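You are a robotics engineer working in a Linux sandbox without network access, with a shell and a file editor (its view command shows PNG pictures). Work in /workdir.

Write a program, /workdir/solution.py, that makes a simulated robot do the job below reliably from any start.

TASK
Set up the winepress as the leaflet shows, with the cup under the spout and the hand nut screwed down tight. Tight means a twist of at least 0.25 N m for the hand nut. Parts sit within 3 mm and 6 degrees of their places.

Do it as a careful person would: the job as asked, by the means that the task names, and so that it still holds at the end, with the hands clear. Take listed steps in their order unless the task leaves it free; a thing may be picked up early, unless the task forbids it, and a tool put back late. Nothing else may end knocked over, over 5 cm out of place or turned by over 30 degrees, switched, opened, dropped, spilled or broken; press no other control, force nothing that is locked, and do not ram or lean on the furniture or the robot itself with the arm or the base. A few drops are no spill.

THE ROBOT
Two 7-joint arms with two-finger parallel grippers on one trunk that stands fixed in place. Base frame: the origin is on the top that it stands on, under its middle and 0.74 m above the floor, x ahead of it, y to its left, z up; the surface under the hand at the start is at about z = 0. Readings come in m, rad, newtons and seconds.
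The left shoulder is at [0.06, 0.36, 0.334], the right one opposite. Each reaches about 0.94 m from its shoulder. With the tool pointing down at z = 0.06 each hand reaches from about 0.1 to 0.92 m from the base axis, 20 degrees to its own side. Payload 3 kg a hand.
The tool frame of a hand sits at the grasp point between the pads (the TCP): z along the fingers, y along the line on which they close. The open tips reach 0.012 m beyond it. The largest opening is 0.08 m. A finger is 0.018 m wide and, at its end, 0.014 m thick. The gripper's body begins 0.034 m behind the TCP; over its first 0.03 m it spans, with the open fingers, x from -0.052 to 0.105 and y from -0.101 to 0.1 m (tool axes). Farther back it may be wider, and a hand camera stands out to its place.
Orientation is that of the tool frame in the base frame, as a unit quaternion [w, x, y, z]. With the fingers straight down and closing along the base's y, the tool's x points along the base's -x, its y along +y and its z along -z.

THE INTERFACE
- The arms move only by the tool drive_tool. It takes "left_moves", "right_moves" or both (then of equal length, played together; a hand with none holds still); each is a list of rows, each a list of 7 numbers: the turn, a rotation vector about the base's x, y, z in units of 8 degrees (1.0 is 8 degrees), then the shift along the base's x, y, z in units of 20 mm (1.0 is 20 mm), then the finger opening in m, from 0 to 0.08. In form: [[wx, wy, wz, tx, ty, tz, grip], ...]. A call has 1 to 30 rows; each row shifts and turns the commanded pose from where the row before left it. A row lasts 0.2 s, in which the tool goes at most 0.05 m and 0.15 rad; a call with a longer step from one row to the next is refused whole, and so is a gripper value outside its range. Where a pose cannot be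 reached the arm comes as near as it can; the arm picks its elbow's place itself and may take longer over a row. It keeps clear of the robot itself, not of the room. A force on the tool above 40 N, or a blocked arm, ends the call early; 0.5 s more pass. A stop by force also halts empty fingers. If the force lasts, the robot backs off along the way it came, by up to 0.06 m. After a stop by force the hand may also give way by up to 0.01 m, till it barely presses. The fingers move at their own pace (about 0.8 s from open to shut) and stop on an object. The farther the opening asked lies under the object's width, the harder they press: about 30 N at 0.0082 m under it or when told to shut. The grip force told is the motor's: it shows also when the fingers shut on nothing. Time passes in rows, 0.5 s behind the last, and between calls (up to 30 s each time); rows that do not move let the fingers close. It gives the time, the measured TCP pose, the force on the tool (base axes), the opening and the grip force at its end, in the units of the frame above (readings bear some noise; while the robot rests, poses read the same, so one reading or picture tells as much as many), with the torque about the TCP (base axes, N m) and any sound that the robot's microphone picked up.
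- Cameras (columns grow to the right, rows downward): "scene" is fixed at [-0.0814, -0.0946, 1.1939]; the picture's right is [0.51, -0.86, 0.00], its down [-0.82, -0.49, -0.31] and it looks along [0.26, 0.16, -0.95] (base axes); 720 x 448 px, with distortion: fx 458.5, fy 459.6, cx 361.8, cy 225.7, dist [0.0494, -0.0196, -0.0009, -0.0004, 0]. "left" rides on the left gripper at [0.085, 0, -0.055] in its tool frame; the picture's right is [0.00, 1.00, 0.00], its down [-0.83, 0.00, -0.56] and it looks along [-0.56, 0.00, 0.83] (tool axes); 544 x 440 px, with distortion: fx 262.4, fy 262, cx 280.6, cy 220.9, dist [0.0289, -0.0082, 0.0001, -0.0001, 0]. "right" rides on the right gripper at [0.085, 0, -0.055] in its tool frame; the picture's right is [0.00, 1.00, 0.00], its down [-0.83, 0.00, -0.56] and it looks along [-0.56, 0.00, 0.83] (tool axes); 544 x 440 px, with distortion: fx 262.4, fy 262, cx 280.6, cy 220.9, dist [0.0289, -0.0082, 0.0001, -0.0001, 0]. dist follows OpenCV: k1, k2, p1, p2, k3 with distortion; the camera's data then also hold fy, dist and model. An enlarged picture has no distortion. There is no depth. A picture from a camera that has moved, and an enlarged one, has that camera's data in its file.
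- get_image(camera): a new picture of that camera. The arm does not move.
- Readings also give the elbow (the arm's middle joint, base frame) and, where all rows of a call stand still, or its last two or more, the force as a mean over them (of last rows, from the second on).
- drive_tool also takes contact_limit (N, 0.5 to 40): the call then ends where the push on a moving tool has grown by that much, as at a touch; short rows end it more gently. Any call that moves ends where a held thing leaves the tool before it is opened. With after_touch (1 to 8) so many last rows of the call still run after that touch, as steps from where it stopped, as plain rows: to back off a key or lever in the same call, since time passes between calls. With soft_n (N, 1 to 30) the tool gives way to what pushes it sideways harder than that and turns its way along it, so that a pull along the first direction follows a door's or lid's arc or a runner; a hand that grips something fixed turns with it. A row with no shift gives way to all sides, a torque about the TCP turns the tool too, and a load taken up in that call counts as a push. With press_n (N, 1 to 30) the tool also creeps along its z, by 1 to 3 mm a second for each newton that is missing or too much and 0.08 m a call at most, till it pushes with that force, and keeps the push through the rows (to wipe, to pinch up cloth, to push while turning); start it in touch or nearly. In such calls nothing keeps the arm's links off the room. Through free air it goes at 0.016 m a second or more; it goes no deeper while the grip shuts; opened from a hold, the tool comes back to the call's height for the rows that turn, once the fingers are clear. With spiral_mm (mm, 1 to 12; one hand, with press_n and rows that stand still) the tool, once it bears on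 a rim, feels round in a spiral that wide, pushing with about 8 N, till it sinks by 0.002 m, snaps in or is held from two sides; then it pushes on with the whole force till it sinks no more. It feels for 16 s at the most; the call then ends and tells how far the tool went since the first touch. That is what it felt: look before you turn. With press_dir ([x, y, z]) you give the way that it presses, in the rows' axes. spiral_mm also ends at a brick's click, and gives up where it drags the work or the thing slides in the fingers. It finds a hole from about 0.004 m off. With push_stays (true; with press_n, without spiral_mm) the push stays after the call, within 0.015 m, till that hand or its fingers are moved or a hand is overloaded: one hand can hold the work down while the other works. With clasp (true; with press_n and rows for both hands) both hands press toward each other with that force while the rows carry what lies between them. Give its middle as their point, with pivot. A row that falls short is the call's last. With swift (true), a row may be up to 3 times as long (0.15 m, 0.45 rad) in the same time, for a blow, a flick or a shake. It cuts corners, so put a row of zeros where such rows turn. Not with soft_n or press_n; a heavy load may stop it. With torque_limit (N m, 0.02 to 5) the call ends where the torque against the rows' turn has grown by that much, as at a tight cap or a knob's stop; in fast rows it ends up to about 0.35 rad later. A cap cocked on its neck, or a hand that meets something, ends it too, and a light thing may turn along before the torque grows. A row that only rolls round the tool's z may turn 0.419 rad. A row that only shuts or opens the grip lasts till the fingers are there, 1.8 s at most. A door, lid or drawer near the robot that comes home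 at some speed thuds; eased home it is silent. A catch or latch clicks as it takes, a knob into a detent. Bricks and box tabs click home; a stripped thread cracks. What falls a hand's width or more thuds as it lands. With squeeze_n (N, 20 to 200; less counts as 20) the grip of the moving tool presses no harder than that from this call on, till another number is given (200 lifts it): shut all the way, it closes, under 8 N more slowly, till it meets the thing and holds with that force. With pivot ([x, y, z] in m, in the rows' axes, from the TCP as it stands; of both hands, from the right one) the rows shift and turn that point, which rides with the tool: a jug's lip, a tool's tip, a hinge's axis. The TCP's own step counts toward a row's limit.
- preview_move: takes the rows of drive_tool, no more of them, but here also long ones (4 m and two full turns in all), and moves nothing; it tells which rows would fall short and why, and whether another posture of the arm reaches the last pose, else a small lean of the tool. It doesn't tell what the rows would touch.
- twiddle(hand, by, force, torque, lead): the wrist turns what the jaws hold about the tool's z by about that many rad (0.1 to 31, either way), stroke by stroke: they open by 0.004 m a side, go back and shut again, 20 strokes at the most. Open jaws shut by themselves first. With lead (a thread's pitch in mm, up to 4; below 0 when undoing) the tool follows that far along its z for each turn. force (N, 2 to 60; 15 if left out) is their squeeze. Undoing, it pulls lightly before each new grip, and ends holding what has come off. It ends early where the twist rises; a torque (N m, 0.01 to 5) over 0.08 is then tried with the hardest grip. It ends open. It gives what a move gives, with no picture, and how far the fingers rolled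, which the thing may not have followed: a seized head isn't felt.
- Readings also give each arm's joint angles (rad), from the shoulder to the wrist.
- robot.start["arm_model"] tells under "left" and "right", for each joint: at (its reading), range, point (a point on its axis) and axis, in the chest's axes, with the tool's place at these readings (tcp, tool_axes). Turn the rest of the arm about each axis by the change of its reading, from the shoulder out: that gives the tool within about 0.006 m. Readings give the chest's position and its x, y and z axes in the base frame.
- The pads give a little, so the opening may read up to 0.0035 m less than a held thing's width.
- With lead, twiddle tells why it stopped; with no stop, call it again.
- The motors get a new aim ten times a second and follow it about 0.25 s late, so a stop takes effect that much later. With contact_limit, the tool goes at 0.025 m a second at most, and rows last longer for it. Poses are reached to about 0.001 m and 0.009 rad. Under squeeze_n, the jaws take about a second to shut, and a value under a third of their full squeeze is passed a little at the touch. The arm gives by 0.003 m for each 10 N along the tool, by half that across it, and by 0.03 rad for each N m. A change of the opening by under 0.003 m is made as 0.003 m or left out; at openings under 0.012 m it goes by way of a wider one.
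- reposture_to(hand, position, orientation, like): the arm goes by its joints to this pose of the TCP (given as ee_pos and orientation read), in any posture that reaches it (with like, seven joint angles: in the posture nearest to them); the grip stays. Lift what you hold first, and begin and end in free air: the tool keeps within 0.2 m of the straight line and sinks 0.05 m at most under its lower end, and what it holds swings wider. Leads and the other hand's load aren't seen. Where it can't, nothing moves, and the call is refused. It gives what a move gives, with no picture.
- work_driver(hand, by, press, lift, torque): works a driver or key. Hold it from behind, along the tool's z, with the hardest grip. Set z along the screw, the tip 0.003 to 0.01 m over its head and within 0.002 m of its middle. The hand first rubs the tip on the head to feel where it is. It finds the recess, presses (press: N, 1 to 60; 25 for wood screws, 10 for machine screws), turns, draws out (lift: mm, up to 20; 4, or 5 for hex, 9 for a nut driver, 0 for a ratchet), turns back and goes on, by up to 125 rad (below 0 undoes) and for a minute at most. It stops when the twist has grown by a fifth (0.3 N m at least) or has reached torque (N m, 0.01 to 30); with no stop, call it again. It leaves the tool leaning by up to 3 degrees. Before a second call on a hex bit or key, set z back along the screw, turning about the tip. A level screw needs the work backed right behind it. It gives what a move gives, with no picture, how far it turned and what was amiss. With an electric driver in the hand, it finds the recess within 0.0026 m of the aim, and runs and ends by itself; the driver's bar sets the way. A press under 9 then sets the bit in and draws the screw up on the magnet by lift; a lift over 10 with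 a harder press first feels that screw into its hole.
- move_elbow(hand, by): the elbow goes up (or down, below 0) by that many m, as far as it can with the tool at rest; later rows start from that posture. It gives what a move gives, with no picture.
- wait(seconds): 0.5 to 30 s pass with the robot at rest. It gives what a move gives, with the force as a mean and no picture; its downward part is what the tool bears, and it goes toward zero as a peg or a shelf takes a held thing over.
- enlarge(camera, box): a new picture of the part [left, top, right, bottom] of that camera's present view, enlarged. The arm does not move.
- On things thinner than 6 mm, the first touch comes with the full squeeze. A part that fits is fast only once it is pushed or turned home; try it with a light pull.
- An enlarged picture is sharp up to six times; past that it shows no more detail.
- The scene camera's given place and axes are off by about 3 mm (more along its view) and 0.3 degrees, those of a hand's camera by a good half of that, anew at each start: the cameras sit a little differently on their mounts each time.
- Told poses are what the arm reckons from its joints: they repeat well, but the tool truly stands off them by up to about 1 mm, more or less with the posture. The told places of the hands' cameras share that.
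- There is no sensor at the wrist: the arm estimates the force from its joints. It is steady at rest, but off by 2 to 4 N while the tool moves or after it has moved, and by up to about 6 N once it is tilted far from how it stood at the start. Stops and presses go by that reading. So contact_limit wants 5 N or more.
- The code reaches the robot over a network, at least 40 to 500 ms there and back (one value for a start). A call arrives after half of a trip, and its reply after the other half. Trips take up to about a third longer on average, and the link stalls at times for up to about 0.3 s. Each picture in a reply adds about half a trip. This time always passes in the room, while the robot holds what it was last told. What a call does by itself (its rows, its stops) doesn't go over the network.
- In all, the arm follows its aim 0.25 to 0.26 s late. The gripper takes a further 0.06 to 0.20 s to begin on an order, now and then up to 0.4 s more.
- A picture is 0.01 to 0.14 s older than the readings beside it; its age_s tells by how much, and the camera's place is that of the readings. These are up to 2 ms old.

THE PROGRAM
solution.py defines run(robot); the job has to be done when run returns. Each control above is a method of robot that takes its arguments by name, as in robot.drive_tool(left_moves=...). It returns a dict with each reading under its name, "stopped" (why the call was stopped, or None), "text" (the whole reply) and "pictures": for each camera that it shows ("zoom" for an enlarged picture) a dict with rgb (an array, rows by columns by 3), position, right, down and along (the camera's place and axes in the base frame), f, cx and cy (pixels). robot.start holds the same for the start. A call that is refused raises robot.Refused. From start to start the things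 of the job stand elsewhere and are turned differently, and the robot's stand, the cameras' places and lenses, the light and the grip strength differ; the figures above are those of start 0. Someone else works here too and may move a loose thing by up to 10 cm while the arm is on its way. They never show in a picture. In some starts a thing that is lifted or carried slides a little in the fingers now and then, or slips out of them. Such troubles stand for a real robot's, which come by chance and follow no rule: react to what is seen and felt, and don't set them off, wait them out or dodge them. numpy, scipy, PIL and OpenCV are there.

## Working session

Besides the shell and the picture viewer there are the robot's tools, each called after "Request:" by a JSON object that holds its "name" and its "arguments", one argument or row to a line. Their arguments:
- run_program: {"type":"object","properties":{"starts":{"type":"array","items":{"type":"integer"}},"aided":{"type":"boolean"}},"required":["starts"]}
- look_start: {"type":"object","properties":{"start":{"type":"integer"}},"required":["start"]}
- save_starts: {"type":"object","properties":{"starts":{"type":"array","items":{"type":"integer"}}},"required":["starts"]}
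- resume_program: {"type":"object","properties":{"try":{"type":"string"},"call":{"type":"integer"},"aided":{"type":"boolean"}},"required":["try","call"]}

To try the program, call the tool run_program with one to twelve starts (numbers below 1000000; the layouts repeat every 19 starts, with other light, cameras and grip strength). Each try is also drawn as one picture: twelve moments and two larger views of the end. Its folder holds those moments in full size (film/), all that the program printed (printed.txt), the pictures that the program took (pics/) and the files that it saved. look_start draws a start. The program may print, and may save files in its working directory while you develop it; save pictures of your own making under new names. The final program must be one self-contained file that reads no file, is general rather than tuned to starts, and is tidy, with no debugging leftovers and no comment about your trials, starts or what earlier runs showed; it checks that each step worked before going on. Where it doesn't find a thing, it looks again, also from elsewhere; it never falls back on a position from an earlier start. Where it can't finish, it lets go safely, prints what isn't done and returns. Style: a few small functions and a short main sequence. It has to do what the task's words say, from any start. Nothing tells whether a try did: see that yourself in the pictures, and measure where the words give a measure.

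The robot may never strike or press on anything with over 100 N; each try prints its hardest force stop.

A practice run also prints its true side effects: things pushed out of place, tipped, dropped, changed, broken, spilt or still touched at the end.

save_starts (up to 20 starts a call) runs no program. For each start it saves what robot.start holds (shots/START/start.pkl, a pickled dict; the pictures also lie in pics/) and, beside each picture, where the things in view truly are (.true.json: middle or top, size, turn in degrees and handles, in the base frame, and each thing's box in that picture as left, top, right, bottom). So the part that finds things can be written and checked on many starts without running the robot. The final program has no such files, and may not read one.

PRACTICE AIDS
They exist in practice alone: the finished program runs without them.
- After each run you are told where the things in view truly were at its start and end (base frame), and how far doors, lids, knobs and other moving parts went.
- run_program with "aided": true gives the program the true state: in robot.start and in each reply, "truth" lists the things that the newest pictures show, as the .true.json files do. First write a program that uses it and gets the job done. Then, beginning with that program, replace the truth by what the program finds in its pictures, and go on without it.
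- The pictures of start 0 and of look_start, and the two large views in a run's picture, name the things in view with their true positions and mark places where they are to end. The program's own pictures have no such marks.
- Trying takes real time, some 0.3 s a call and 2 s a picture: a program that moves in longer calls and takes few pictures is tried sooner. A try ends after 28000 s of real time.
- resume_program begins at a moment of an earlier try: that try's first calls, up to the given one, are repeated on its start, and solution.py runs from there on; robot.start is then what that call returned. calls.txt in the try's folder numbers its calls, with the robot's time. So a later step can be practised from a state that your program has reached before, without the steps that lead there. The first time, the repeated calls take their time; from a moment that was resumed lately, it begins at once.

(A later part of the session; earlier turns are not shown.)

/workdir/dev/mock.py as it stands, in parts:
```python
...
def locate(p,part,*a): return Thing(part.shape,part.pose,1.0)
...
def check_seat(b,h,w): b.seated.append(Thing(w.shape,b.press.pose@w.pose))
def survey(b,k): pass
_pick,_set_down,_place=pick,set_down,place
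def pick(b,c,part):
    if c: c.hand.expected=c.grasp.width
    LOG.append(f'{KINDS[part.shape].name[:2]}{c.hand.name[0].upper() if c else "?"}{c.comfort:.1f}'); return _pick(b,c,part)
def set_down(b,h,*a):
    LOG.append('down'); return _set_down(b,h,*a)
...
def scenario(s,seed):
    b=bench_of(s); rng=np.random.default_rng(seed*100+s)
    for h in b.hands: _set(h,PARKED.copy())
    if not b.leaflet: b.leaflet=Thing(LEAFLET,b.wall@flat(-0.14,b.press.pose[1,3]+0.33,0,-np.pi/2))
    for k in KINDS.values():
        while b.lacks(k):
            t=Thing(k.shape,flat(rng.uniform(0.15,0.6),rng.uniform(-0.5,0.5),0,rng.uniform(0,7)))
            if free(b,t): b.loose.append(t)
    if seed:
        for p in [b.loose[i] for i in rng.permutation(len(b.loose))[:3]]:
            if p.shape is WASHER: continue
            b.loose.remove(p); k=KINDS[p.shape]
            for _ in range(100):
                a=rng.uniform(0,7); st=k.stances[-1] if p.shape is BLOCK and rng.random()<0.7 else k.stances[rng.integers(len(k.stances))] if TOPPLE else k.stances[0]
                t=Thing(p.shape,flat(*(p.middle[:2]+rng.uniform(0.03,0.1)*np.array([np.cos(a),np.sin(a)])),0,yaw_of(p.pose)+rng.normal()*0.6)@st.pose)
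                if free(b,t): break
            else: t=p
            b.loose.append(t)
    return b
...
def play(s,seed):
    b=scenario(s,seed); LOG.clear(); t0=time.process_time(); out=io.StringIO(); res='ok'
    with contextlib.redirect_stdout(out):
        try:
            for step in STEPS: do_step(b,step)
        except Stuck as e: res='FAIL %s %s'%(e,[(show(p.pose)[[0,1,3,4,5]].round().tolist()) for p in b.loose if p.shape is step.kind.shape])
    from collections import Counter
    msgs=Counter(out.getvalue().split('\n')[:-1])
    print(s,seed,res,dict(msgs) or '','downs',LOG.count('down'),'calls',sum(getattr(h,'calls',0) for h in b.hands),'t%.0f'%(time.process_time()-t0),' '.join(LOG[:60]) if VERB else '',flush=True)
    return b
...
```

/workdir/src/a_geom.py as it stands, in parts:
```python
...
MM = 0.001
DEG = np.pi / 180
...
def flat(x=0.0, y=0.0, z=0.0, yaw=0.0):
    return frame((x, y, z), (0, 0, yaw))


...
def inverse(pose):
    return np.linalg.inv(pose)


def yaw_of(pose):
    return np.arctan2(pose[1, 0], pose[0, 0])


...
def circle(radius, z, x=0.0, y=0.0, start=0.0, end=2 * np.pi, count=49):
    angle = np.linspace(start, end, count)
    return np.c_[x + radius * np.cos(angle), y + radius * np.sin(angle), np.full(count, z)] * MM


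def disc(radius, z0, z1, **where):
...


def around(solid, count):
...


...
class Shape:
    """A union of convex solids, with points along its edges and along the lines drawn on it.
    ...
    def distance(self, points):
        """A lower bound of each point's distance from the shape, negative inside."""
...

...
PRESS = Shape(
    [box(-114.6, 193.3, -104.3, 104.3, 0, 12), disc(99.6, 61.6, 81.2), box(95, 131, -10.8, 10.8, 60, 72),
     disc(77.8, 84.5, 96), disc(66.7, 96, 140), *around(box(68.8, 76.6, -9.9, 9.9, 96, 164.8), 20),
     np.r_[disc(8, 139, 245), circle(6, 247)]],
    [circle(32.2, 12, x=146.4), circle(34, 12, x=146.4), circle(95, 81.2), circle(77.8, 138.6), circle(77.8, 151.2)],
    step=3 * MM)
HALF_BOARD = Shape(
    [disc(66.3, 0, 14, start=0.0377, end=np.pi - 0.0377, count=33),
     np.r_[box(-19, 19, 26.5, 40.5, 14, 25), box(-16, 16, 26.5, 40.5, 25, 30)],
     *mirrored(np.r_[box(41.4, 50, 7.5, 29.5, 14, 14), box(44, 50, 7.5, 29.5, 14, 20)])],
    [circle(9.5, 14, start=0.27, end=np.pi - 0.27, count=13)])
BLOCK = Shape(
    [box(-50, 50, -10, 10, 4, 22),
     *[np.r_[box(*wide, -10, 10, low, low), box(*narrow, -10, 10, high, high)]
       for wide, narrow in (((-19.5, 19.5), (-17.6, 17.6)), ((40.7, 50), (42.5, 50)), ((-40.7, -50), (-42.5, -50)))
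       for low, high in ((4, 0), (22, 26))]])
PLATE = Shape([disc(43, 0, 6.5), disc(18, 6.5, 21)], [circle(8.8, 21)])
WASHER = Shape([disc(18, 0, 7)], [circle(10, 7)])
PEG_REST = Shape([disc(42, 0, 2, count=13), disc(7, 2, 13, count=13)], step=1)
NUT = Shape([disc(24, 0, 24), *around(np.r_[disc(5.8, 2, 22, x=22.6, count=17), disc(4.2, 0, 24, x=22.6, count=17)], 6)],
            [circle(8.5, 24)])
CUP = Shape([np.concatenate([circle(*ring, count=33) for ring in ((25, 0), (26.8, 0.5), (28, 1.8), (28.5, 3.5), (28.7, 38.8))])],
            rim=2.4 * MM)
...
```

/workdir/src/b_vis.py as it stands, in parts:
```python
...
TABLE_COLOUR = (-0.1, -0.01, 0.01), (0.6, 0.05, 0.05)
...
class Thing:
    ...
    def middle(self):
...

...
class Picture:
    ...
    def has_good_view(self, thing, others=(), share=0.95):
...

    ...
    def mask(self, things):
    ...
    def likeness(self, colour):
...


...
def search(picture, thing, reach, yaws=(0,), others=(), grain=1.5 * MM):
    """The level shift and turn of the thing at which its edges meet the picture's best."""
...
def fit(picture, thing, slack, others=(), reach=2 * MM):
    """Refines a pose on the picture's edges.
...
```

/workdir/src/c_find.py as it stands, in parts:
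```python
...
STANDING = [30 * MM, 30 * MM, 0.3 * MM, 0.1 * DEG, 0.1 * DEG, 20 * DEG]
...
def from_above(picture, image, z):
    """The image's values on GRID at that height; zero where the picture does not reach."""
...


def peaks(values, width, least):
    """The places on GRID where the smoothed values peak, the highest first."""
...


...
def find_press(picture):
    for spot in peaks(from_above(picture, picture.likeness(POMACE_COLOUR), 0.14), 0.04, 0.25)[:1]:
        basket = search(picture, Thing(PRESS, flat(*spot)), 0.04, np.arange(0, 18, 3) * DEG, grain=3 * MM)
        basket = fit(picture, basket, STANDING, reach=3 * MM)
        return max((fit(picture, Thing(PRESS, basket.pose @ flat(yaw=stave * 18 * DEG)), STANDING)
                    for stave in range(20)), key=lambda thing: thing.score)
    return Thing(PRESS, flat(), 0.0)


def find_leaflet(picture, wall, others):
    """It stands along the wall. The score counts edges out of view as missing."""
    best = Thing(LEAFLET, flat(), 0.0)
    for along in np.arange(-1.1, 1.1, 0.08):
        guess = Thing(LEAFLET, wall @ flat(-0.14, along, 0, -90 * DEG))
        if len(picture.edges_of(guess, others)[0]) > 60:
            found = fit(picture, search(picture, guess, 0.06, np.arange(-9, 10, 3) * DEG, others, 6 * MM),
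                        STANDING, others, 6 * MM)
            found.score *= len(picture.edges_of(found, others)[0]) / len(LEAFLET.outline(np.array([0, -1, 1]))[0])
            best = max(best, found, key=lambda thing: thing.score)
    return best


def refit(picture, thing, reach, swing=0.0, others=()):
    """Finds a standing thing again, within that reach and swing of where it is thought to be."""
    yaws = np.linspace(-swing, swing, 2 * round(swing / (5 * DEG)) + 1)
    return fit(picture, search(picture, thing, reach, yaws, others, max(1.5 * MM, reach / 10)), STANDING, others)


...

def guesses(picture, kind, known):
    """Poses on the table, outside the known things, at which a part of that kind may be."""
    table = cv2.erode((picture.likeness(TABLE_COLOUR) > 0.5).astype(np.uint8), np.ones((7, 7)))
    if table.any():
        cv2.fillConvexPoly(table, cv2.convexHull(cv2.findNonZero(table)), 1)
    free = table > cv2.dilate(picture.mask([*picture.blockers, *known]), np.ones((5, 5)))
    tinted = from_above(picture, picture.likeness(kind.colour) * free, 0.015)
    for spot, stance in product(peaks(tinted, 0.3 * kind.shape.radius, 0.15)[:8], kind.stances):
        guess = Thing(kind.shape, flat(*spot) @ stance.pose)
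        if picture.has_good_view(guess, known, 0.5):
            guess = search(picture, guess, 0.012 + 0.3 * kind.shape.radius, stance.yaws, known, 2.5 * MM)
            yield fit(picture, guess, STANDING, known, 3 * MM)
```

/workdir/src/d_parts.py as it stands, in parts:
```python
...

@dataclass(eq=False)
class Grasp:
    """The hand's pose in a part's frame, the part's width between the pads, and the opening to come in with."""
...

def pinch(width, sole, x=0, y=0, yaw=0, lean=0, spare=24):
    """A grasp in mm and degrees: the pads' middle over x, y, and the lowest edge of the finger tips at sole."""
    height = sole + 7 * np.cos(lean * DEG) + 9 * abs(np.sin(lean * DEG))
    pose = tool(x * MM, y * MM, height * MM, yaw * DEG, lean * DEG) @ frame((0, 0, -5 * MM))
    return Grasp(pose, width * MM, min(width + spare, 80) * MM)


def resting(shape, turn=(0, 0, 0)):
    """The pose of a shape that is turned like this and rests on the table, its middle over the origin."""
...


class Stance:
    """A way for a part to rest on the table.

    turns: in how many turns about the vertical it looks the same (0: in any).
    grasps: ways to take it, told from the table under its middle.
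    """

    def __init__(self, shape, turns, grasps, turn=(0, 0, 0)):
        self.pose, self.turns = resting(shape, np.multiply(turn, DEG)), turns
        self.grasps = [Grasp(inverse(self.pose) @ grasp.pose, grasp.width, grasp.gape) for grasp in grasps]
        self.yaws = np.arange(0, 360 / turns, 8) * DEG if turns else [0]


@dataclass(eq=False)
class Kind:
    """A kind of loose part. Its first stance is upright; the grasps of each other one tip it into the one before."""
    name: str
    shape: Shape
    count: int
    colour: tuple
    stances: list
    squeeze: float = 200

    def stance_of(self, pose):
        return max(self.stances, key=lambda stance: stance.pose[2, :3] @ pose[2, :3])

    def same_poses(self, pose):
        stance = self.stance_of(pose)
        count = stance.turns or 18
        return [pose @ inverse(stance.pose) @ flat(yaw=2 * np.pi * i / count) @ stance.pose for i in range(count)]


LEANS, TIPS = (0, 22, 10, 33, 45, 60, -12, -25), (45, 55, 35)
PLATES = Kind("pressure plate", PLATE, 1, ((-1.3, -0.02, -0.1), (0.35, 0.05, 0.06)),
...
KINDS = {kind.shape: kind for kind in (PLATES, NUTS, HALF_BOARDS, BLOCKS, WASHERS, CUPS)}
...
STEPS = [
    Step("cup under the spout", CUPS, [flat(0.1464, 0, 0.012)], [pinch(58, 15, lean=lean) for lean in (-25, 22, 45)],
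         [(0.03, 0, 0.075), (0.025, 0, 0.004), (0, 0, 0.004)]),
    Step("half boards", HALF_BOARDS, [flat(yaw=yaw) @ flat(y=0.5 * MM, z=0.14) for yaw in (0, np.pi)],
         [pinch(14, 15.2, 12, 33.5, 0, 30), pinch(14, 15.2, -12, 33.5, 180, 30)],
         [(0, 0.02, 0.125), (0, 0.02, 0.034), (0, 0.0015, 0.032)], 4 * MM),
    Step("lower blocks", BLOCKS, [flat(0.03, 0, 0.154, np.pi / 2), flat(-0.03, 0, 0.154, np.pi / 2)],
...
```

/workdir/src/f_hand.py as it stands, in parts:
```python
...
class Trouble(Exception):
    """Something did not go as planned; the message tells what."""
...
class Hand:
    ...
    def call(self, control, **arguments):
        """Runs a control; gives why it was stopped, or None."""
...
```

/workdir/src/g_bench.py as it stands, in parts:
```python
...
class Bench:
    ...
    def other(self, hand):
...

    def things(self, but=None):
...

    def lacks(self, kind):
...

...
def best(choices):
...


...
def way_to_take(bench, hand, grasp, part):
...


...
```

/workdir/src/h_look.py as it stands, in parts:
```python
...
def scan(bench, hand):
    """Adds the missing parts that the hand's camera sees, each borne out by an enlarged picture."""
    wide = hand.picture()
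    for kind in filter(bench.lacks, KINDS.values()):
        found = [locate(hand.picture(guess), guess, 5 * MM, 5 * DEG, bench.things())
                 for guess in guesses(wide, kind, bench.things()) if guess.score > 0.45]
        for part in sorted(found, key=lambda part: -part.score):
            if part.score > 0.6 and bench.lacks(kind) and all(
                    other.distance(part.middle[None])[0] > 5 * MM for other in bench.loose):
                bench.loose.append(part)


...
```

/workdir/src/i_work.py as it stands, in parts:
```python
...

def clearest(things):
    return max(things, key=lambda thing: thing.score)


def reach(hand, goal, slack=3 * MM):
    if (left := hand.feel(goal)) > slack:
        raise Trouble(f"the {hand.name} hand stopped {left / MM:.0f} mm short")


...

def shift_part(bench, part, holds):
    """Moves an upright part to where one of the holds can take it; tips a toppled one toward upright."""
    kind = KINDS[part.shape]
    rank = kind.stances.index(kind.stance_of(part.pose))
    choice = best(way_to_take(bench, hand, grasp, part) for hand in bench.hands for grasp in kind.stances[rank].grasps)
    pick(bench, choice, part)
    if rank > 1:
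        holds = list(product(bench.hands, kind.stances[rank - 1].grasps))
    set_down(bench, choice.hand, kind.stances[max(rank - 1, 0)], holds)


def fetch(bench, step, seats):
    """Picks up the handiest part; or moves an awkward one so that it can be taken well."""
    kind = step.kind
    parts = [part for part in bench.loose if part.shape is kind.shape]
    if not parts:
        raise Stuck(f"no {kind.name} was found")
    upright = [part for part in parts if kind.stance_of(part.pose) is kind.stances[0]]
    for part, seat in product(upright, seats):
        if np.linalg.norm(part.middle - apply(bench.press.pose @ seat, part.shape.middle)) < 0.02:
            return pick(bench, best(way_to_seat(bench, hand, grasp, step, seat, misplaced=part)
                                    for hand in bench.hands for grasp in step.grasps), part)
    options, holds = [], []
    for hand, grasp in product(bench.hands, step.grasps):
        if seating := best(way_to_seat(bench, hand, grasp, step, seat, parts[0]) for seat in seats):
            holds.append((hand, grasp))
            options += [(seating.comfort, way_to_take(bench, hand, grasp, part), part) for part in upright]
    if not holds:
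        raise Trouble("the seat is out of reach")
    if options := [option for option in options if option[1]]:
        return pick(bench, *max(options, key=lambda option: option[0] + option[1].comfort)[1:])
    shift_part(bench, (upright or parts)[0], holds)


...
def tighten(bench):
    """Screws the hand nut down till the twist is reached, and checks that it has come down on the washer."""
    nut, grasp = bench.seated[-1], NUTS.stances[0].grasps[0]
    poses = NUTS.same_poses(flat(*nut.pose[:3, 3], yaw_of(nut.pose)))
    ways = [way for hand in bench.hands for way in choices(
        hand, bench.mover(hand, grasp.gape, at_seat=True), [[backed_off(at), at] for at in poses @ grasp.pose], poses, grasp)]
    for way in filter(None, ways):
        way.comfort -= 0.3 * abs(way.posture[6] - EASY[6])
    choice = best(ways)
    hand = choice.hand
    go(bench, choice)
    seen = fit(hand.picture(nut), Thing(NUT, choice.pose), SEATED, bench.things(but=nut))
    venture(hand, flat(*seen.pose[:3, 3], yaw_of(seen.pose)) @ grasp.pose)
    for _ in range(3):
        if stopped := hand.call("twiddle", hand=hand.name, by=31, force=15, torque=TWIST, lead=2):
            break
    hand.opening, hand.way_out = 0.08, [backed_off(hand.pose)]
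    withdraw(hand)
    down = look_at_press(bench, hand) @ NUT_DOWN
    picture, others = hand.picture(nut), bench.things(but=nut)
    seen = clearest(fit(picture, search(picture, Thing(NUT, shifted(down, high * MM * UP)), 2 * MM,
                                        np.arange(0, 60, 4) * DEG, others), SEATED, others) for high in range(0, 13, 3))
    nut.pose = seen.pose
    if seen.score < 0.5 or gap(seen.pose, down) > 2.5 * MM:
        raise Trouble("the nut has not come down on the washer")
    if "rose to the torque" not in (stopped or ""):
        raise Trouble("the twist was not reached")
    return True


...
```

```bash
cd /workdir && export OMP_NUM_THREADS=1 OPENBLAS_NUM_THREADS=1; pkill -f mock.py; python - <<'EOF'
def edit(p,*pairs):
    s=open(p).read()
    for a,b in pairs:
        if isinstance(a,tuple):
            i=s.index(a[0]); j=s.index(a[1],i) if a[1] else len(s); s=s[:i]+b+s[j:]
        else:
            assert a in s,(p,a); s=s.replace(a,b)
    open(p,'w').write(s)
open('dev/ed.py','w').write('''def edit(p,*pairs):
    s=open(p).read()
    for a,b in pairs:
        if isinstance(a,tuple):
            i=s.index(a[0]); j=s.index(a[1],i) if a[1] else len(s); s=s[:i]+b+s[j:]
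        else:
            assert a in s,(p,a); s=s.replace(a,b)
    open(p,'w').write(s)
''')
edit('src/a_geom.py',(('NUT = Shape','CUP = Shape'),'''NUT = Shape([disc(24, 8, 24), disc(14, 0, 8),
             *around(np.r_[disc(5.8, 9.7, 22.3, x=22.6, count=17), disc(4.2, 8, 24, x=22.6, count=17)], 6)],
            [circle(8.5, 24)])
'''))
edit('src/d_parts.py',
(('class Stance','@dataclass(eq=False)\nclass Kind'),'''class Stance:
    """A way for a part to rest on the table.

    turns: in how many turns about the vertical it looks the same (0: in any).
    pinches: how to take it, told from the table under its middle; each is tried at all the leans.
    tips: the leans from which it can be tipped over by a quarter turn.
    """

    def __init__(self, shape, turns, pinches, leans=(0, 22, 10, 33, 45, 60, -12, -25), turn=(0, 0, 0), tips=()):
        self.pose, self.turns = resting(shape, np.multiply(turn, DEG)), turns
        self.yaws = np.arange(0, 360 / turns, 8) * DEG if turns else [0]
        self.grasps, self.tips = ([pinch(*each, lean=lean) for lean in angles for each in pinches]
                                  for angles in (leans, tips))
        for grasp in self.grasps + self.tips:
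            grasp.pose = inverse(self.pose) @ grasp.pose


'''),
('the grasps of each other one tip it into the one before','each other one is tipped into the one before'),
('def pinch(width, sole, x=0, y=0, yaw=0, lean=0, spare=24)','def pinch(width, sole, x=0, y=0, yaw=0, spare=24, *, lean=0)'),
(('LEANS, TIPS =','KINDS = '),'''STEEP, TIPS = (0, 22, 10, 33, 45), (45, 55, 35)
PLATES = Kind("pressure plate", PLATE, 1, ((-1.3, -0.02, -0.1), (0.35, 0.05, 0.06)), [Stance(PLATE, 0, [(36, 8.5)])])
NUTS = Kind("hand nut", NUT, 1, ((-0.75, 0.68, -0.02), (0.5, 0.2, 0.1)),
            [Stance(NUT, 6, [(50, 5)]), Stance(NUT, 1, [(57, 14, 0, -4, -90)], turn=(90, 0, 0), tips=TIPS)])
HALF_BOARDS = Kind("half board", HALF_BOARD, 2, ((-0.2, 0.22, 0.28), (0.22, 0.05, 0.08)),
                   [Stance(HALF_BOARD, 1, [(width, 15.5, 0, -0.9, yaw + back, spare) for back in (0, 180)
                                           for width, yaw, spare in ((14, 0, 24), (38, 90, 13))])])
BLOCKS = Kind("block", BLOCK, 4, ((-0.7, 0.28, 0.2), (0.35, 0.09, 0.14)),
              [Stance(BLOCK, 2, [(20, 7, x) for x in (0, -35, 35)]),
               Stance(BLOCK, 2, [(20, 76, -5)], turn=(0, -90, 0), tips=(-45, -55, -35)),
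               Stance(BLOCK, 2, [(26, 2, x) for x in (44, 11, -11)], turn=(90, 0, 0), tips=TIPS)])
WASHERS = Kind("washer", WASHER, 1, ((-0.2, 0.17, 0.56), (0.4, 0.08, 0.13)), [Stance(WASHER, 0, [(36, 1)], STEEP)])
CUPS = Kind("cup", CUP, 1, ((-0.4, -0.02, -0.09), (0.4, 0.035, 0.045)),
            [Stance(CUP, 0, [(58, 15)]), Stance(CUP, 1, [(58, 18, 3)], turn=(0, 90, 0), tips=TIPS)], squeeze=20)
'''),
('for lean in (-25, 22, 45)],','for lean in (22, 33, 45)],'),
('[pinch(14, 15.2, 12, 33.5, 0, 30), pinch(14, 15.2, -12, 33.5, 180, 30)]','[pinch(14, 15.2, 12, 33.5, lean=30), pinch(14, 15.2, -12, 33.5, 180, lean=30)]'),
('(0, 0.0015, 0.032)','(0, 0.0003, 0.032)'))
edit('src/c_find.py',(('def guesses',None),'''def guesses(picture, kind, known):
    """For each spot on the open table that has the kind's colour, a pose for each way in which it may rest there."""
    table = cv2.erode((picture.likeness(TABLE_COLOUR) > 0.5).astype(np.uint8), np.ones((7, 7)))
    if table.any():
        cv2.fillConvexPoly(table, cv2.convexHull(cv2.findNonZero(table)), 1)
    free = table > cv2.dilate(picture.mask([*picture.blockers, *known]), np.ones((5, 5)))
    tinted, size = from_above(picture, picture.likeness(kind.colour) * free, 0.015), 0.3 * kind.shape.radius
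    for spot in peaks(tinted, size, 0.15)[:8]:
        found = [fit(picture, search(picture, guess, 0.012 + size, stance.yaws, known, 2.5 * MM), STANDING, known, 3 * MM)
                 for stance in kind.stances
                 if picture.has_good_view(guess := Thing(kind.shape, flat(*spot) @ stance.pose), known, 0.5)]
        if found := [guess for guess in found if guess.score > 0.45]:
            yield found
'''),
('def refit(','''def clearest(things):
    return max(things, key=lambda thing: thing.score)


def refit('''),
('''        return max((fit(picture, Thing(PRESS, basket.pose @ flat(yaw=stave * 18 * DEG)), STANDING)
                    for stave in range(20)), key=lambda thing: thing.score)''','''        return clearest(fit(picture, Thing(PRESS, basket.pose @ flat(yaw=stave * 18 * DEG)), STANDING)
                        for stave in range(20))'''),
('best = max(best, found, key=lambda thing: thing.score)','best = clearest([best, found])'))
edit('src/h_look.py',(('        found = [locate(','def survey'),'''        found = []
        for alike in guesses(wide, kind, bench.things()):
            picture = hand.picture(clearest(alike))
            found.append(clearest(locate(picture, guess, 5 * MM, 5 * DEG, bench.things()) for guess in alike))
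        for part in sorted(found, key=lambda part: -part.score):
            if part.score > 0.68 and bench.lacks(kind) and all(
                    other.distance(part.middle[None])[0] > 5 * MM for other in bench.loose):
                bench.loose.append(part)


'''))
edit('src/i_work.py',(('def clearest','def reach'),''),
(('def shift_part','def fetch'),'''def shift_part(bench, part, holds):
    """Tips a toppled part toward upright; else moves the part to where it can be tipped, or taken with one of the holds."""
    stances = KINDS[part.shape].stances
    stance = KINDS[part.shape].stance_of(part.pose)
    for grasps, goal in ((stance.tips, stances[stances.index(stance) - 1]), (stance.grasps, stance)):
        if choice := best(way_to_take(bench, hand, grasp, part) for hand, grasp in product(bench.hands, grasps)):
            pick(bench, choice, part)
            return set_down(bench, choice.hand, goal, list(product(bench.hands, goal.tips)) or holds)
    raise Trouble("the part is out of reach")


'''),
('    for _ in range(3):\n        if stopped := hand.call("twiddle"','    for _ in range(6):\n        if stopped := hand.call("twiddle"'))
EOF
cat >> dev/mock.py <<'EOF'
EOF
python - <<'EOF'
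exec(open('/workdir/dev/ed.py').read())
edit('/workdir/dev/mock.py',('''    if seed:
''','''    if seed>=100:
        for p in [p for p in b.loose if p.shape is BLOCK]:
            b.loose.remove(p)
            for _ in range(100):
                t=Thing(BLOCK,flat(*(p.middle[:2]+rng.normal(size=2)*0.015),0,yaw_of(p.pose)+rng.normal()*0.25)@BLOCKS.stances[2].pose)
                if free(b,t): break
            else: t=p
            b.loose.append(t)
    elif seed:
'''),('for step in STEPS: do_step','for step in (STEPS[2:4] if seed>=100 else STEPS[:1] if seed<0 else STEPS): do_step'),('seed*100+s','abs(seed)*100+s'),('    elif seed:\n','    elif seed>0:\n'))
EOF
(python dev/mock.py "range(19)" [-1] v > my/m0.txt 2>&1 &  python dev/mock.py "[5,14,0]" [100] v > my/m1.txt 2>&1; wait); cat my/m0.txt my/m1.txt | cut -c1-420
```

```text
0 -1 ok  downs 0 calls 16 t2 cuL1.9 >2.0
1 -1 ok  downs 0 calls 14 t1 cuL1.9 >2.0
2 -1 ok  downs 0 calls 15 t2 cuL1.9 >1.6
3 -1 ok  downs 0 calls 16 t2 cuL2.0 >1.3
4 -1 ok  downs 0 calls 15 t1 cuL1.9 >2.0
5 -1 ok  downs 0 calls 14 t1 cuL1.9 >1.5
6 -1 ok  downs 0 calls 17 t2 cuL1.9 >2.0
7 -1 ok  downs 0 calls 17 t2 cuL1.9 >1.9
8 -1 ok  downs 0 calls 16 t2 cuL1.9 >2.0
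9 -1 ok  downs 0 calls 15 t2 cuL1.8 >1.8
10 -1 ok  downs 0 calls 14 t1 cuR1.0 >1.8
11 -1 ok  downs 0 calls 14 t1 cuR1.6 >1.8
12 -1 ok  downs 0 calls 14 t2 cuL2.0 >1.9
13 -1 ok  downs 0 calls 16 t2 cuL1.8 >2.0
14 -1 ok  downs 0 calls 14 t1 cuL1.9 >2.0
15 -1 ok  downs 0 calls 15 t1 cuR1.9 >1.9
16 -1 ok  downs 0 calls 16 t1 cuR2.0 >1.8
17 -1 ok  downs 0 calls 15 t1 cuL1.9 >2.0
18 -1 ok  downs 0 calls 15 t1 cuR2.0 >1.8
/workdir/dev/mock.py:78: UserWarning: Gimbal lock detected. Setting third angle to zero since it is not possible to uniquely determine all angles.
  for s in eval(sys.argv[1]): play(s,seed)
5 100 FAIL upper blocks: too many tries [[499.0, -241.0, 90.0, -45.0, -45.0], [296.0, -361.0, -60.0, -90.0, 0.0]] {'upper blocks: the part is out of reach': 24} downs 7 calls 149 t58 blL0.5 down blL1.9 down blL1.9 down blL1.5 down blL2.0 down blL2.0 >1.4 blL2.0 down blL1.3 down blR2.0 >1.4
14 100 ok  downs 9 calls 210 t34 blR2.0 down blR1.8 down blL2.0 down blR1.3 down blR2.0 down blL1.9 down blL2.0 >1.4 blR1.9 down blR2.0 >1.2 blR1.0 down blL2.0 >1.9 blR2.0 down blR2.0 >1.9
0 100 ok  downs 12 calls 257 t43 blR1.7 down blL1.9 down blR2.0 down blL1.8 down blL1.9 down blL2.0 >1.4 blR2.0 down blR2.0 down blL2.0 down blL1.9 down blL1.9 down blR1.9 >1.4 blL1.9 down blL2.0 >1.8 blL2.0 down blL2.0 >1.9
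```

```bash
cd /workdir; wc -l src/*.py; cat src/a_geom.py src/b_vis.py
```

```text
  199 src/a_geom.py
  196 src/b_vis.py
   97 src/c_find.py
  112 src/d_parts.py
  188 src/e_arm.py
   95 src/f_hand.py
  142 src/g_bench.py
  107 src/h_look.py
  328 src/i_work.py
 1464 total
"""Sets up the winepress: cup, half boards, two layers of blocks, plate, washer and hand nut.

Lengths are in metres, angles in radians, and poses are 4 x 4 matrices in the base frame.
"""
from contextlib import suppress
from dataclasses import dataclass
from functools import cached_property
from itertools import chain, product

import cv2
import numpy as np
from scipy import ndimage
from scipy.optimize import least_squares
from scipy.sparse.csgraph import shortest_path
from scipy.spatial import ConvexHull, cKDTree
from scipy.spatial.transform import Rotation

MM = 0.001
DEG = np.pi / 180
UP = np.array([0.0, 0.0, 1.0])
HANDS = ("left", "right")


# ---------------------------------------------------------------- poses and shapes

def frame(position=(0, 0, 0), turn=(0, 0, 0)):
    pose = np.eye(4)
    pose[:3, :3], pose[:3, 3] = Rotation.from_rotvec(turn).as_matrix(), position
    return pose


def flat(x=0.0, y=0.0, z=0.0, yaw=0.0):
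    return frame((x, y, z), (0, 0, yaw))


def tool(x, y, z, yaw=0.0, lean=0.0):
    """A hand that points down; its wrist leans toward the yaw's heading, away from its camera."""
    return flat(x, y, z, yaw) @ frame(turn=(0, np.pi + lean, 0))


def shifted(pose, by):
    return frame(by) @ pose


def apply(pose, points):
    return points @ pose[:3, :3].T + pose[:3, 3]


def inverse(pose):
    return np.linalg.inv(pose)


def yaw_of(pose):
    return np.arctan2(pose[1, 0], pose[0, 0])


def turn_between(a, b):
    return Rotation.from_matrix(b[:3, :3] @ a[:3, :3].T).as_rotvec()


def gap(a, b):
    return np.linalg.norm(a[:3, 3] - b[:3, 3])


def tilt_of(pose):
    return np.arccos(np.clip(pose[2, 2], -1, 1))


def unit(vectors):
    return vectors / (np.linalg.norm(vectors, axis=-1, keepdims=True) + 1e-12)


def box(x0, x1, y0, y1, z0, z1):
    """Corners of a box; like the other building blocks it takes millimetres."""
    return np.array(list(product((x0, x1), (y0, y1), (z0, z1)))) * MM


def circle(radius, z, x=0.0, y=0.0, start=0.0, end=2 * np.pi, count=49):
    angle = np.linspace(start, end, count)
    return np.c_[x + radius * np.cos(angle), y + radius * np.sin(angle), np.full(count, z)] * MM


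def disc(radius, z0, z1, **where):
    return np.r_[circle(radius, z0, **where), circle(radius, z1, **where)]


def around(solid, count):
    return [apply(flat(yaw=2 * np.pi * i / count), solid) for i in range(count)]


def mirrored(solid):
    return [solid, solid * (-1, 1, 1)]


def spaced(a, b, step):
    count = max(1, round(np.linalg.norm(b - a) / step))
    return a + (np.arange(count)[:, None] + 0.5) / count * (b - a)


class Shape:
    """A union of convex solids, with points along its edges and along the lines drawn on it.

    rim is the width of the blue band along its upper edge, if it has one.
    """

    def __init__(self, solids, lines=(), step=1.5 * MM, rim=0.0):
        hulls = [ConvexHull(solid) for solid in solids]
        self.planes = [np.unique(hull.equations.round(7), axis=0) for hull in hulls]
        self.solids, self.corners, self.rim = solids, np.concatenate(solids), rim
        self.middle = (self.corners.min(0) + self.corners.max(0)) / 2
        self.radius = np.linalg.norm(self.corners - self.middle, axis=1).max()
        rows = []
        for hull in hulls:
            for i, k in np.argwhere(hull.neighbors > np.arange(len(hull.neighbors))[:, None]):
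                faces = hull.equations[[i, hull.neighbors[i, k]], :3]
                if faces[0] @ faces[1] < 0.9999:
                    a, b = hull.points[np.delete(hull.simplices[i], k)]
                    rows += [(point, unit(b - a), *faces) for point in spaced(a, b, step)]
        rows = np.array(rows)
        point, one, other = rows[:, 0], rows[:, 2], rows[:, 3]
        sides = (one - other, other - one, one + other)
        filled = sum(self.distance(point + 0.3 * MM * unit(side)) < -0.1 * MM for side in sides)
        self.sharp = (one * other).sum(1) < 0.85
        keep = np.where(self.sharp, filled % 2 == 0, filled == 0)
        drawn = [(point, unit(b - a), (0, 0, 0), (0, 0, 0))
                 for line in lines for a, b in zip(line, line[1:]) for point in spaced(a, b, step)]
        self.edges = np.concatenate([rows[keep], np.reshape(drawn, (-1, 4, 3))])
        self.sharp = np.r_[self.sharp[keep], np.ones(len(drawn), bool)]

    @cached_property
    def skin(self):
        """About sixty points spread over the edges."""
        return self.edges[::len(self.edges) // 60 + 1, 0]

    def distance(self, points):
        """A lower bound of each point's distance from the shape, negative inside."""
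        return np.min([(points @ planes[:, :3].T + planes[:, 3]).max(-1) for planes in self.planes], axis=0)

    def hides(self, eye, points, margin=-0.1 * MM):
        """Which points cannot be seen from the eye because the shape is in the way."""
        hidden = np.zeros(len(points), bool)
        for planes in self.planes:
            height = points @ planes[:, :3].T + planes[:, 3] - margin
            slope = (eye - points) @ planes[:, :3].T
            crossing = -height / np.where(np.abs(slope) < 1e-12, 1e-12, slope)
            enters = np.where(slope < 0, crossing, 0).max(1)
            hidden |= np.maximum(enters, 0) < np.minimum(np.where(slope < 0, 1, crossing).min(1), 1)
        return hidden

    def outline(self, eye):
        """Points and directions of the edges that show from the eye."""
        point, along, one, other = self.edges.transpose(1, 0, 2)
        front, back = (((eye - point) * face).sum(1) >= 0 for face in (one, other))
        shows = np.flatnonzero(np.where(self.sharp, front | back, front != back))
        shows = shows[~self.hides(eye, point[shows])]
        return point[shows], along[shows]


def line(*points):
    return np.array(points) * MM


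PRESS = Shape(
    [box(-114.6, 193.3, -104.3, 104.3, 0, 12), disc(99.6, 61.6, 81.2), box(95, 131, -10.8, 10.8, 60, 72),
     disc(77.8, 84.5, 96), disc(66.7, 96, 140), *around(box(68.8, 76.6, -9.9, 9.9, 96, 164.8), 20),
     np.r_[disc(8, 139, 245), circle(6, 247)]],
    [circle(32.2, 12, x=146.4), circle(34, 12, x=146.4), circle(95, 81.2), circle(77.8, 138.6), circle(77.8, 151.2)],
    step=3 * MM)
HALF_BOARD = Shape(
    [disc(66.3, 0, 14, start=0.0377, end=np.pi - 0.0377, count=33),
     np.r_[box(-19, 19, 26.5, 40.5, 14, 25), box(-16, 16, 26.5, 40.5, 25, 30)],
     *mirrored(np.r_[box(41.4, 50, 7.5, 29.5, 14, 14), box(44, 50, 7.5, 29.5, 14, 20)])],
    [circle(9.5, 14, start=0.27, end=np.pi - 0.27, count=13)])
BLOCK = Shape(
    [box(-50, 50, -10, 10, 4, 22),
     *[np.r_[box(*wide, -10, 10, low, low), box(*narrow, -10, 10, high, high)]
       for wide, narrow in (((-19.5, 19.5), (-17.6, 17.6)), ((40.7, 50), (42.5, 50)), ((-40.7, -50), (-42.5, -50)))
       for low, high in ((4, 0), (22, 26))]])
PLATE = Shape([disc(43, 0, 6.5), disc(18, 6.5, 21)], [circle(8.8, 21)])
WASHER = Shape([disc(18, 0, 7)], [circle(10, 7)])
PEG_REST = Shape([disc(42, 0, 2, count=13), disc(7, 2, 13, count=13)], step=1)
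NUT = Shape([disc(24, 8, 24), disc(14, 0, 8),
             *around(np.r_[disc(5.8, 9.7, 22.3, x=22.6, count=17), disc(4.2, 8, 24, x=22.6, count=17)], 6)],
            [circle(8.5, 24)])
CUP = Shape([np.concatenate([circle(*ring, count=33) for ring in ((25, 0), (26.8, 0.5), (28, 1.8), (28.5, 3.5), (28.7, 38.8))])],
            rim=2.4 * MM)
LEAFLET = Shape(
    [np.r_[box(-210, 210, -96, -94, 3, 3), box(-210, 210, 52.4, 54.4, 265, 266)]],
    [line((50, -90.6, 14), (152, -90.6, 14), (152, -57.6, 72.5), (50, -57.6, 72.5), (50, -90.6, 14))], step=6 * MM)
FINGER = Shape([box(-9, 9, 0, 15, -6, 12), np.r_[box(-9, 9, 7, 15, -6, -6), box(-11, 11, 12, 27, -40, -25)]], step=5 * MM)
PRESS_BULK = Shape([box(-115, 194, -105, 105, 0, 13), disc(101, 12, 82, count=25), box(95, 131, -11, 11, 60, 72),
                    disc(79, 82, 140, count=25), *around(box(68, 77, -21, 21, 140, 165), 12),
                    disc(8, 140, 247, count=13)], step=1)
LEAFLET_BULK = Shape([np.r_[box(-210, 210, -96, 96, 0, 3), box(-210, 210, 52, 56, 265, 266)]], step=1)
WALL = Shape([box(0, 300, -1500, 1500, -100, 1500)], step=1)
ARM_BASE = Shape([np.r_[disc(80, 0, 60, count=13), circle(60, 140, count=13), box(-110, 65, -108, 108, 0, 30)],
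                  disc(60, 140, 390, count=13), box(-50, 50, -125, 125, 275, 385)], step=1)
POLE = Shape([disc(48, 0, 70, count=13), box(-125, 68, -25, 25, 65, 120),
              np.r_[circle(19, 100, x=-5, count=9), circle(19, 1100, x=-205, count=9)]], step=1)


# ---------------------------------------------------------------- pictures

TABLE_TINT = np.array([5.0, 0.06, 0.17])
TABLE_COLOUR = (-0.1, -0.01, 0.01), (0.6, 0.05, 0.05)
WALL_COLOUR = (-0.6, -0.23, 0.07), (0.8, 0.07, 0.15)
POMACE_COLOUR = (-1.2, 0.5, -0.6), (0.6, 0.3, 0.25)


@dataclass(eq=False)
class Thing:
    shape: Shape
    pose: np.ndarray
    score: float = 1.0

    @property
    def middle(self):
        return apply(self.pose, self.shape.middle)

    def distance(self, points):
        return self.shape.distance(apply(inverse(self.pose), points))

    def hides(self, eye, points, margin=0.5 * MM):
        back = inverse(self.pose)
        return self.shape.hides(apply(back, eye), apply(back, points), margin)


def gradient(image, blur):
    """Slopes along the rows and columns, per length of the blur."""
    smooth = cv2.GaussianBlur(image, (0, 0), blur)
    return [cv2.Sobel(smooth, cv2.CV_32F, *way, scale=blur / 8) for way in ((1, 0), (0, 1))]


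def camera_pose(data):
    pose = np.eye(4)
    pose[:3] = np.transpose([data[key] for key in ("right", "down", "along", "position")])
    return pose


class Picture:
    """An undistorted picture, the camera's pose, and the things known to block its view."""

    def __init__(self, data, pose, blockers=()):
        self.data, self.pose, self.eye, self.blockers = data, pose, pose[:3, 3], list(blockers)
        self.focus, self.centre = data["f"], np.array([data["cx"], data["cy"]])
        self.rgb = np.asarray(data["rgb"], np.float32)
        self.size = np.array(self.rgb.shape[1::-1])

    def relative_to(self, origin):
        """The same picture, with all places told in that frame."""
        back = inverse(origin)
        return Picture(self.data, back @ self.pose, [Thing(each.shape, back @ each.pose) for each in self.blockers])

    def project(self, points):
        local = (points - self.eye) @ self.pose[:3, :3]
        return self.centre + self.focus * local[..., :2] / np.maximum(local[..., 2:], 1e-4)

    def covers(self, pixels, border=3):
        return ((pixels >= border) & (pixels < self.size - 1 - border)).all(-1)

    def pixels_per_metre(self, point):
        return self.focus / ((point - self.eye) @ self.pose[:3, 2])

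    def shows(self, points, others=()):
        seen = self.covers(self.project(points))
        for thing in [*self.blockers, *others]:
            seen[seen] = ~thing.hides(self.eye, points[seen])
        return seen

    def has_good_view(self, thing, others=(), share=0.95):
        line_of_sight = self.eye - thing.middle
        return (np.linalg.norm(line_of_sight) < 0.8 and unit(line_of_sight)[2] > 0.45
                and self.shows(apply(thing.pose, thing.shape.corners), others).mean() >= share)

    def edges_of(self, thing, others=()):
        """The thing's edge points in view (in its own frame), and their normals in the picture."""
        local, along = thing.shape.outline(apply(inverse(thing.pose), self.eye))
        points = apply(thing.pose, local)
        run = self.project(apply(thing.pose, local + 0.1 * MM * along)) - self.project(points)
        seen = self.shows(points, others)
        return local[seen], unit(run[seen])[:, ::-1] * (1, -1)

    def slopes(self, thing, grain=0.0):
        """The colours' slopes along the rows and columns, fit for finding the thing to within the grain.

        A blue rim is made to count as one edge, along its middle.
        """
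        scale = np.clip(self.pixels_per_metre(thing.middle), 0, 12 / MM)
        blur, rim = max(1.0, 0.6 * grain * scale), thing.shape.rim * scale
        colours = np.sqrt(self.rgb + 10)
        if not rim:
            return gradient(colours, blur)
        blue = cv2.GaussianBlur(colours[..., 2] - colours[..., 0], (0, 0), max(0.5, rim / 8))
        band = cv2.morphologyEx(blue, cv2.MORPH_TOPHAT, np.ones((2 * int(rim) + 3,) * 2))
        blur = 0.7 * max(blur, rim / 3)
        bends = gradient(np.dstack(gradient(band, blur)), blur)
        crest = bends[0][..., :1] + bends[1][..., 1:] < 0
        beside = cv2.dilate(cv2.GaussianBlur(band, (0, 0), blur), np.ones((2 * int(3 * blur) + 1,) * 2))[..., None] < 0.4
        return [np.dstack([24 * bend * crest, slope * beside]) for bend, slope in zip(bends, gradient(colours, blur))]

    def mask(self, things):
        mask = np.zeros(self.rgb.shape[:2], np.uint8)
        for thing in things:
            for solid in thing.shape.solids:
                points = apply(thing.pose, solid)
                points = points[(points - self.eye) @ self.pose[:3, 2] > 0.01]
                if len(points) > 2:
                    cv2.fillConvexPoly(mask, cv2.convexHull(self.project(points).round().astype(np.int32)), 1)
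        return mask

    @cached_property
    def tints(self):
        """Brightness, red over green and green over blue, each against the table's own."""
        red, green, blue = np.log(cv2.GaussianBlur(self.rgb, (0, 0), 0.7) + 3).transpose(2, 0, 1)
        tints = np.dstack([green, red - green, green - blue])
        beige = (np.abs(tints - TABLE_TINT) < (0.7, 0.09, 0.1)).all(-1)
        return tints - (np.median(tints[beige], axis=0) if beige.mean() > 0.03 else TABLE_TINT)

    def likeness(self, colour):
        usual, spread = colour
        return np.exp(-0.5 * (np.square((self.tints - usual) / spread).sum(-1) / 2) ** 2).astype(np.float32)


def sample(image, pixels):
    pixels = pixels.astype(np.float32)
    return cv2.remap(image, pixels[..., 0], pixels[..., 1], cv2.INTER_LINEAR, borderMode=cv2.BORDER_REPLICATE)


def edge_strength(slopes, pixels, normals):
    """How clearly an edge runs through the pixels, square to the normals; from 0 to 1."""
    sx, sy = (sample(slope, pixels) for slope in slopes)
    nx, ny = normals[:, None, :1], normals[:, None, 1:]
    across, aslant = (np.linalg.norm(part, axis=-1) for part in (sx * nx + sy * ny, sx * ny - sy * nx))
    strength = np.maximum(across - aslant, 0)
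    return strength / (strength + 0.25)


def search(picture, thing, reach, yaws=(0,), others=(), grain=1.5 * MM):
    """The level shift and turn of the thing at which its edges meet the picture's best."""
    slopes = picture.slopes(thing, grain)
    steps = np.arange(-round(reach / grain), round(reach / grain) + 1) * grain
    shifts = np.array([(x, y, 0) for x, y in product(steps, steps) if np.hypot(x, y) <= reach + grain / 2])
    best = Thing(thing.shape, thing.pose, 0.0)
    for yaw in yaws:
        pose = frame(thing.middle) @ flat(yaw=yaw) @ frame(-thing.middle) @ thing.pose
        local, normals = picture.edges_of(Thing(thing.shape, pose), others)
        if len(local) < 20:
            continue
        thin = slice(None, None, len(local) // 250 + 1)
        pixels = picture.project(apply(pose, local[thin])[:, None] + shifts)
        scores = (edge_strength(slopes, pixels, normals[thin]) * picture.covers(pixels)).mean(0)
        if scores.max() > best.score:
            best = Thing(thing.shape, shifted(pose, shifts[scores.argmax()]), scores.max())
    return best


def nearest_edges(slopes, pixels, normals, spread):
    """For each point, the distance along its normal to a near and clear edge, and how clear that is."""
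    steps = np.arange(-np.ceil(2.5 * spread), np.ceil(2.5 * spread) + 1)
    profile = edge_strength(slopes, pixels[:, None] + steps[:, None] * normals[:, None], normals)
    before, peak, after = profile[:, :-2], profile[:, 1:-1], profile[:, 2:]
    merit = peak * ((peak >= before) & (peak > after)) * np.exp(-0.5 * (steps[1:-1] / spread) ** 2)
    at = np.arange(len(pixels)), merit.argmax(1)
    fraction = 0.5 * (before - after)[at] / np.minimum((before + after - 2 * peak)[at], -1e-6)
    return steps[1:-1][at[1]] + np.clip(fraction, -0.5, 0.5), peak[at] * (merit[at] > 0)


def fit(picture, thing, slack, others=(), reach=2 * MM):
    """Refines a pose on the picture's edges.

    slack tells how far it may well be off: along the base's x, y, z, then about them.
    The score is the share of the thing's edges that the picture bears out.
    """
    slopes, scale = picture.slopes(thing), picture.pixels_per_metre(thing.middle)
    change, stiffness, pose = np.zeros(6), np.diag(1 / np.square(slack)), thing.pose
    fine = max(1.5, thing.shape.rim * scale / 2)
    for i, spread in enumerate(np.geomspace(np.clip(reach * scale, 2, 30), fine, 8).tolist() + [fine] * 2):
        if i % 4 == 0:
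            local, normals = picture.edges_of(Thing(thing.shape, pose), others)
            if len(local) < 20:
                return Thing(thing.shape, pose, 0.0)
        points = apply(pose, local)
        pixels = picture.project(points)
        miss, clear = nearest_edges(slopes, pixels, normals, spread)
        pull = np.stack([((picture.project(points + 1e-5 * axis) - pixels) * normals).sum(1) / 1e-5
                         for axis in np.eye(3)], axis=1)
        effect = np.c_[pull, np.cross(points - apply(pose, thing.shape.middle), pull)]
        step = np.zeros(6)
        for _ in range(4):
            weight = (clear / spread / (1 + ((miss - effect @ step) / (0.6 * spread)) ** 2)) ** 2 * 200 / len(miss)
            step = np.linalg.solve(effect.T * weight @ effect + stiffness,
                                   effect.T @ (weight * miss) - stiffness @ change)
        change += step
        pose = frame(thing.middle + change[:3], change[3:]) @ frame(-thing.middle) @ thing.pose
    return Thing(thing.shape, pose, np.mean((np.abs(miss) < max(fine, 0.35 * MM * scale)) & (clear > 0.25)))
```

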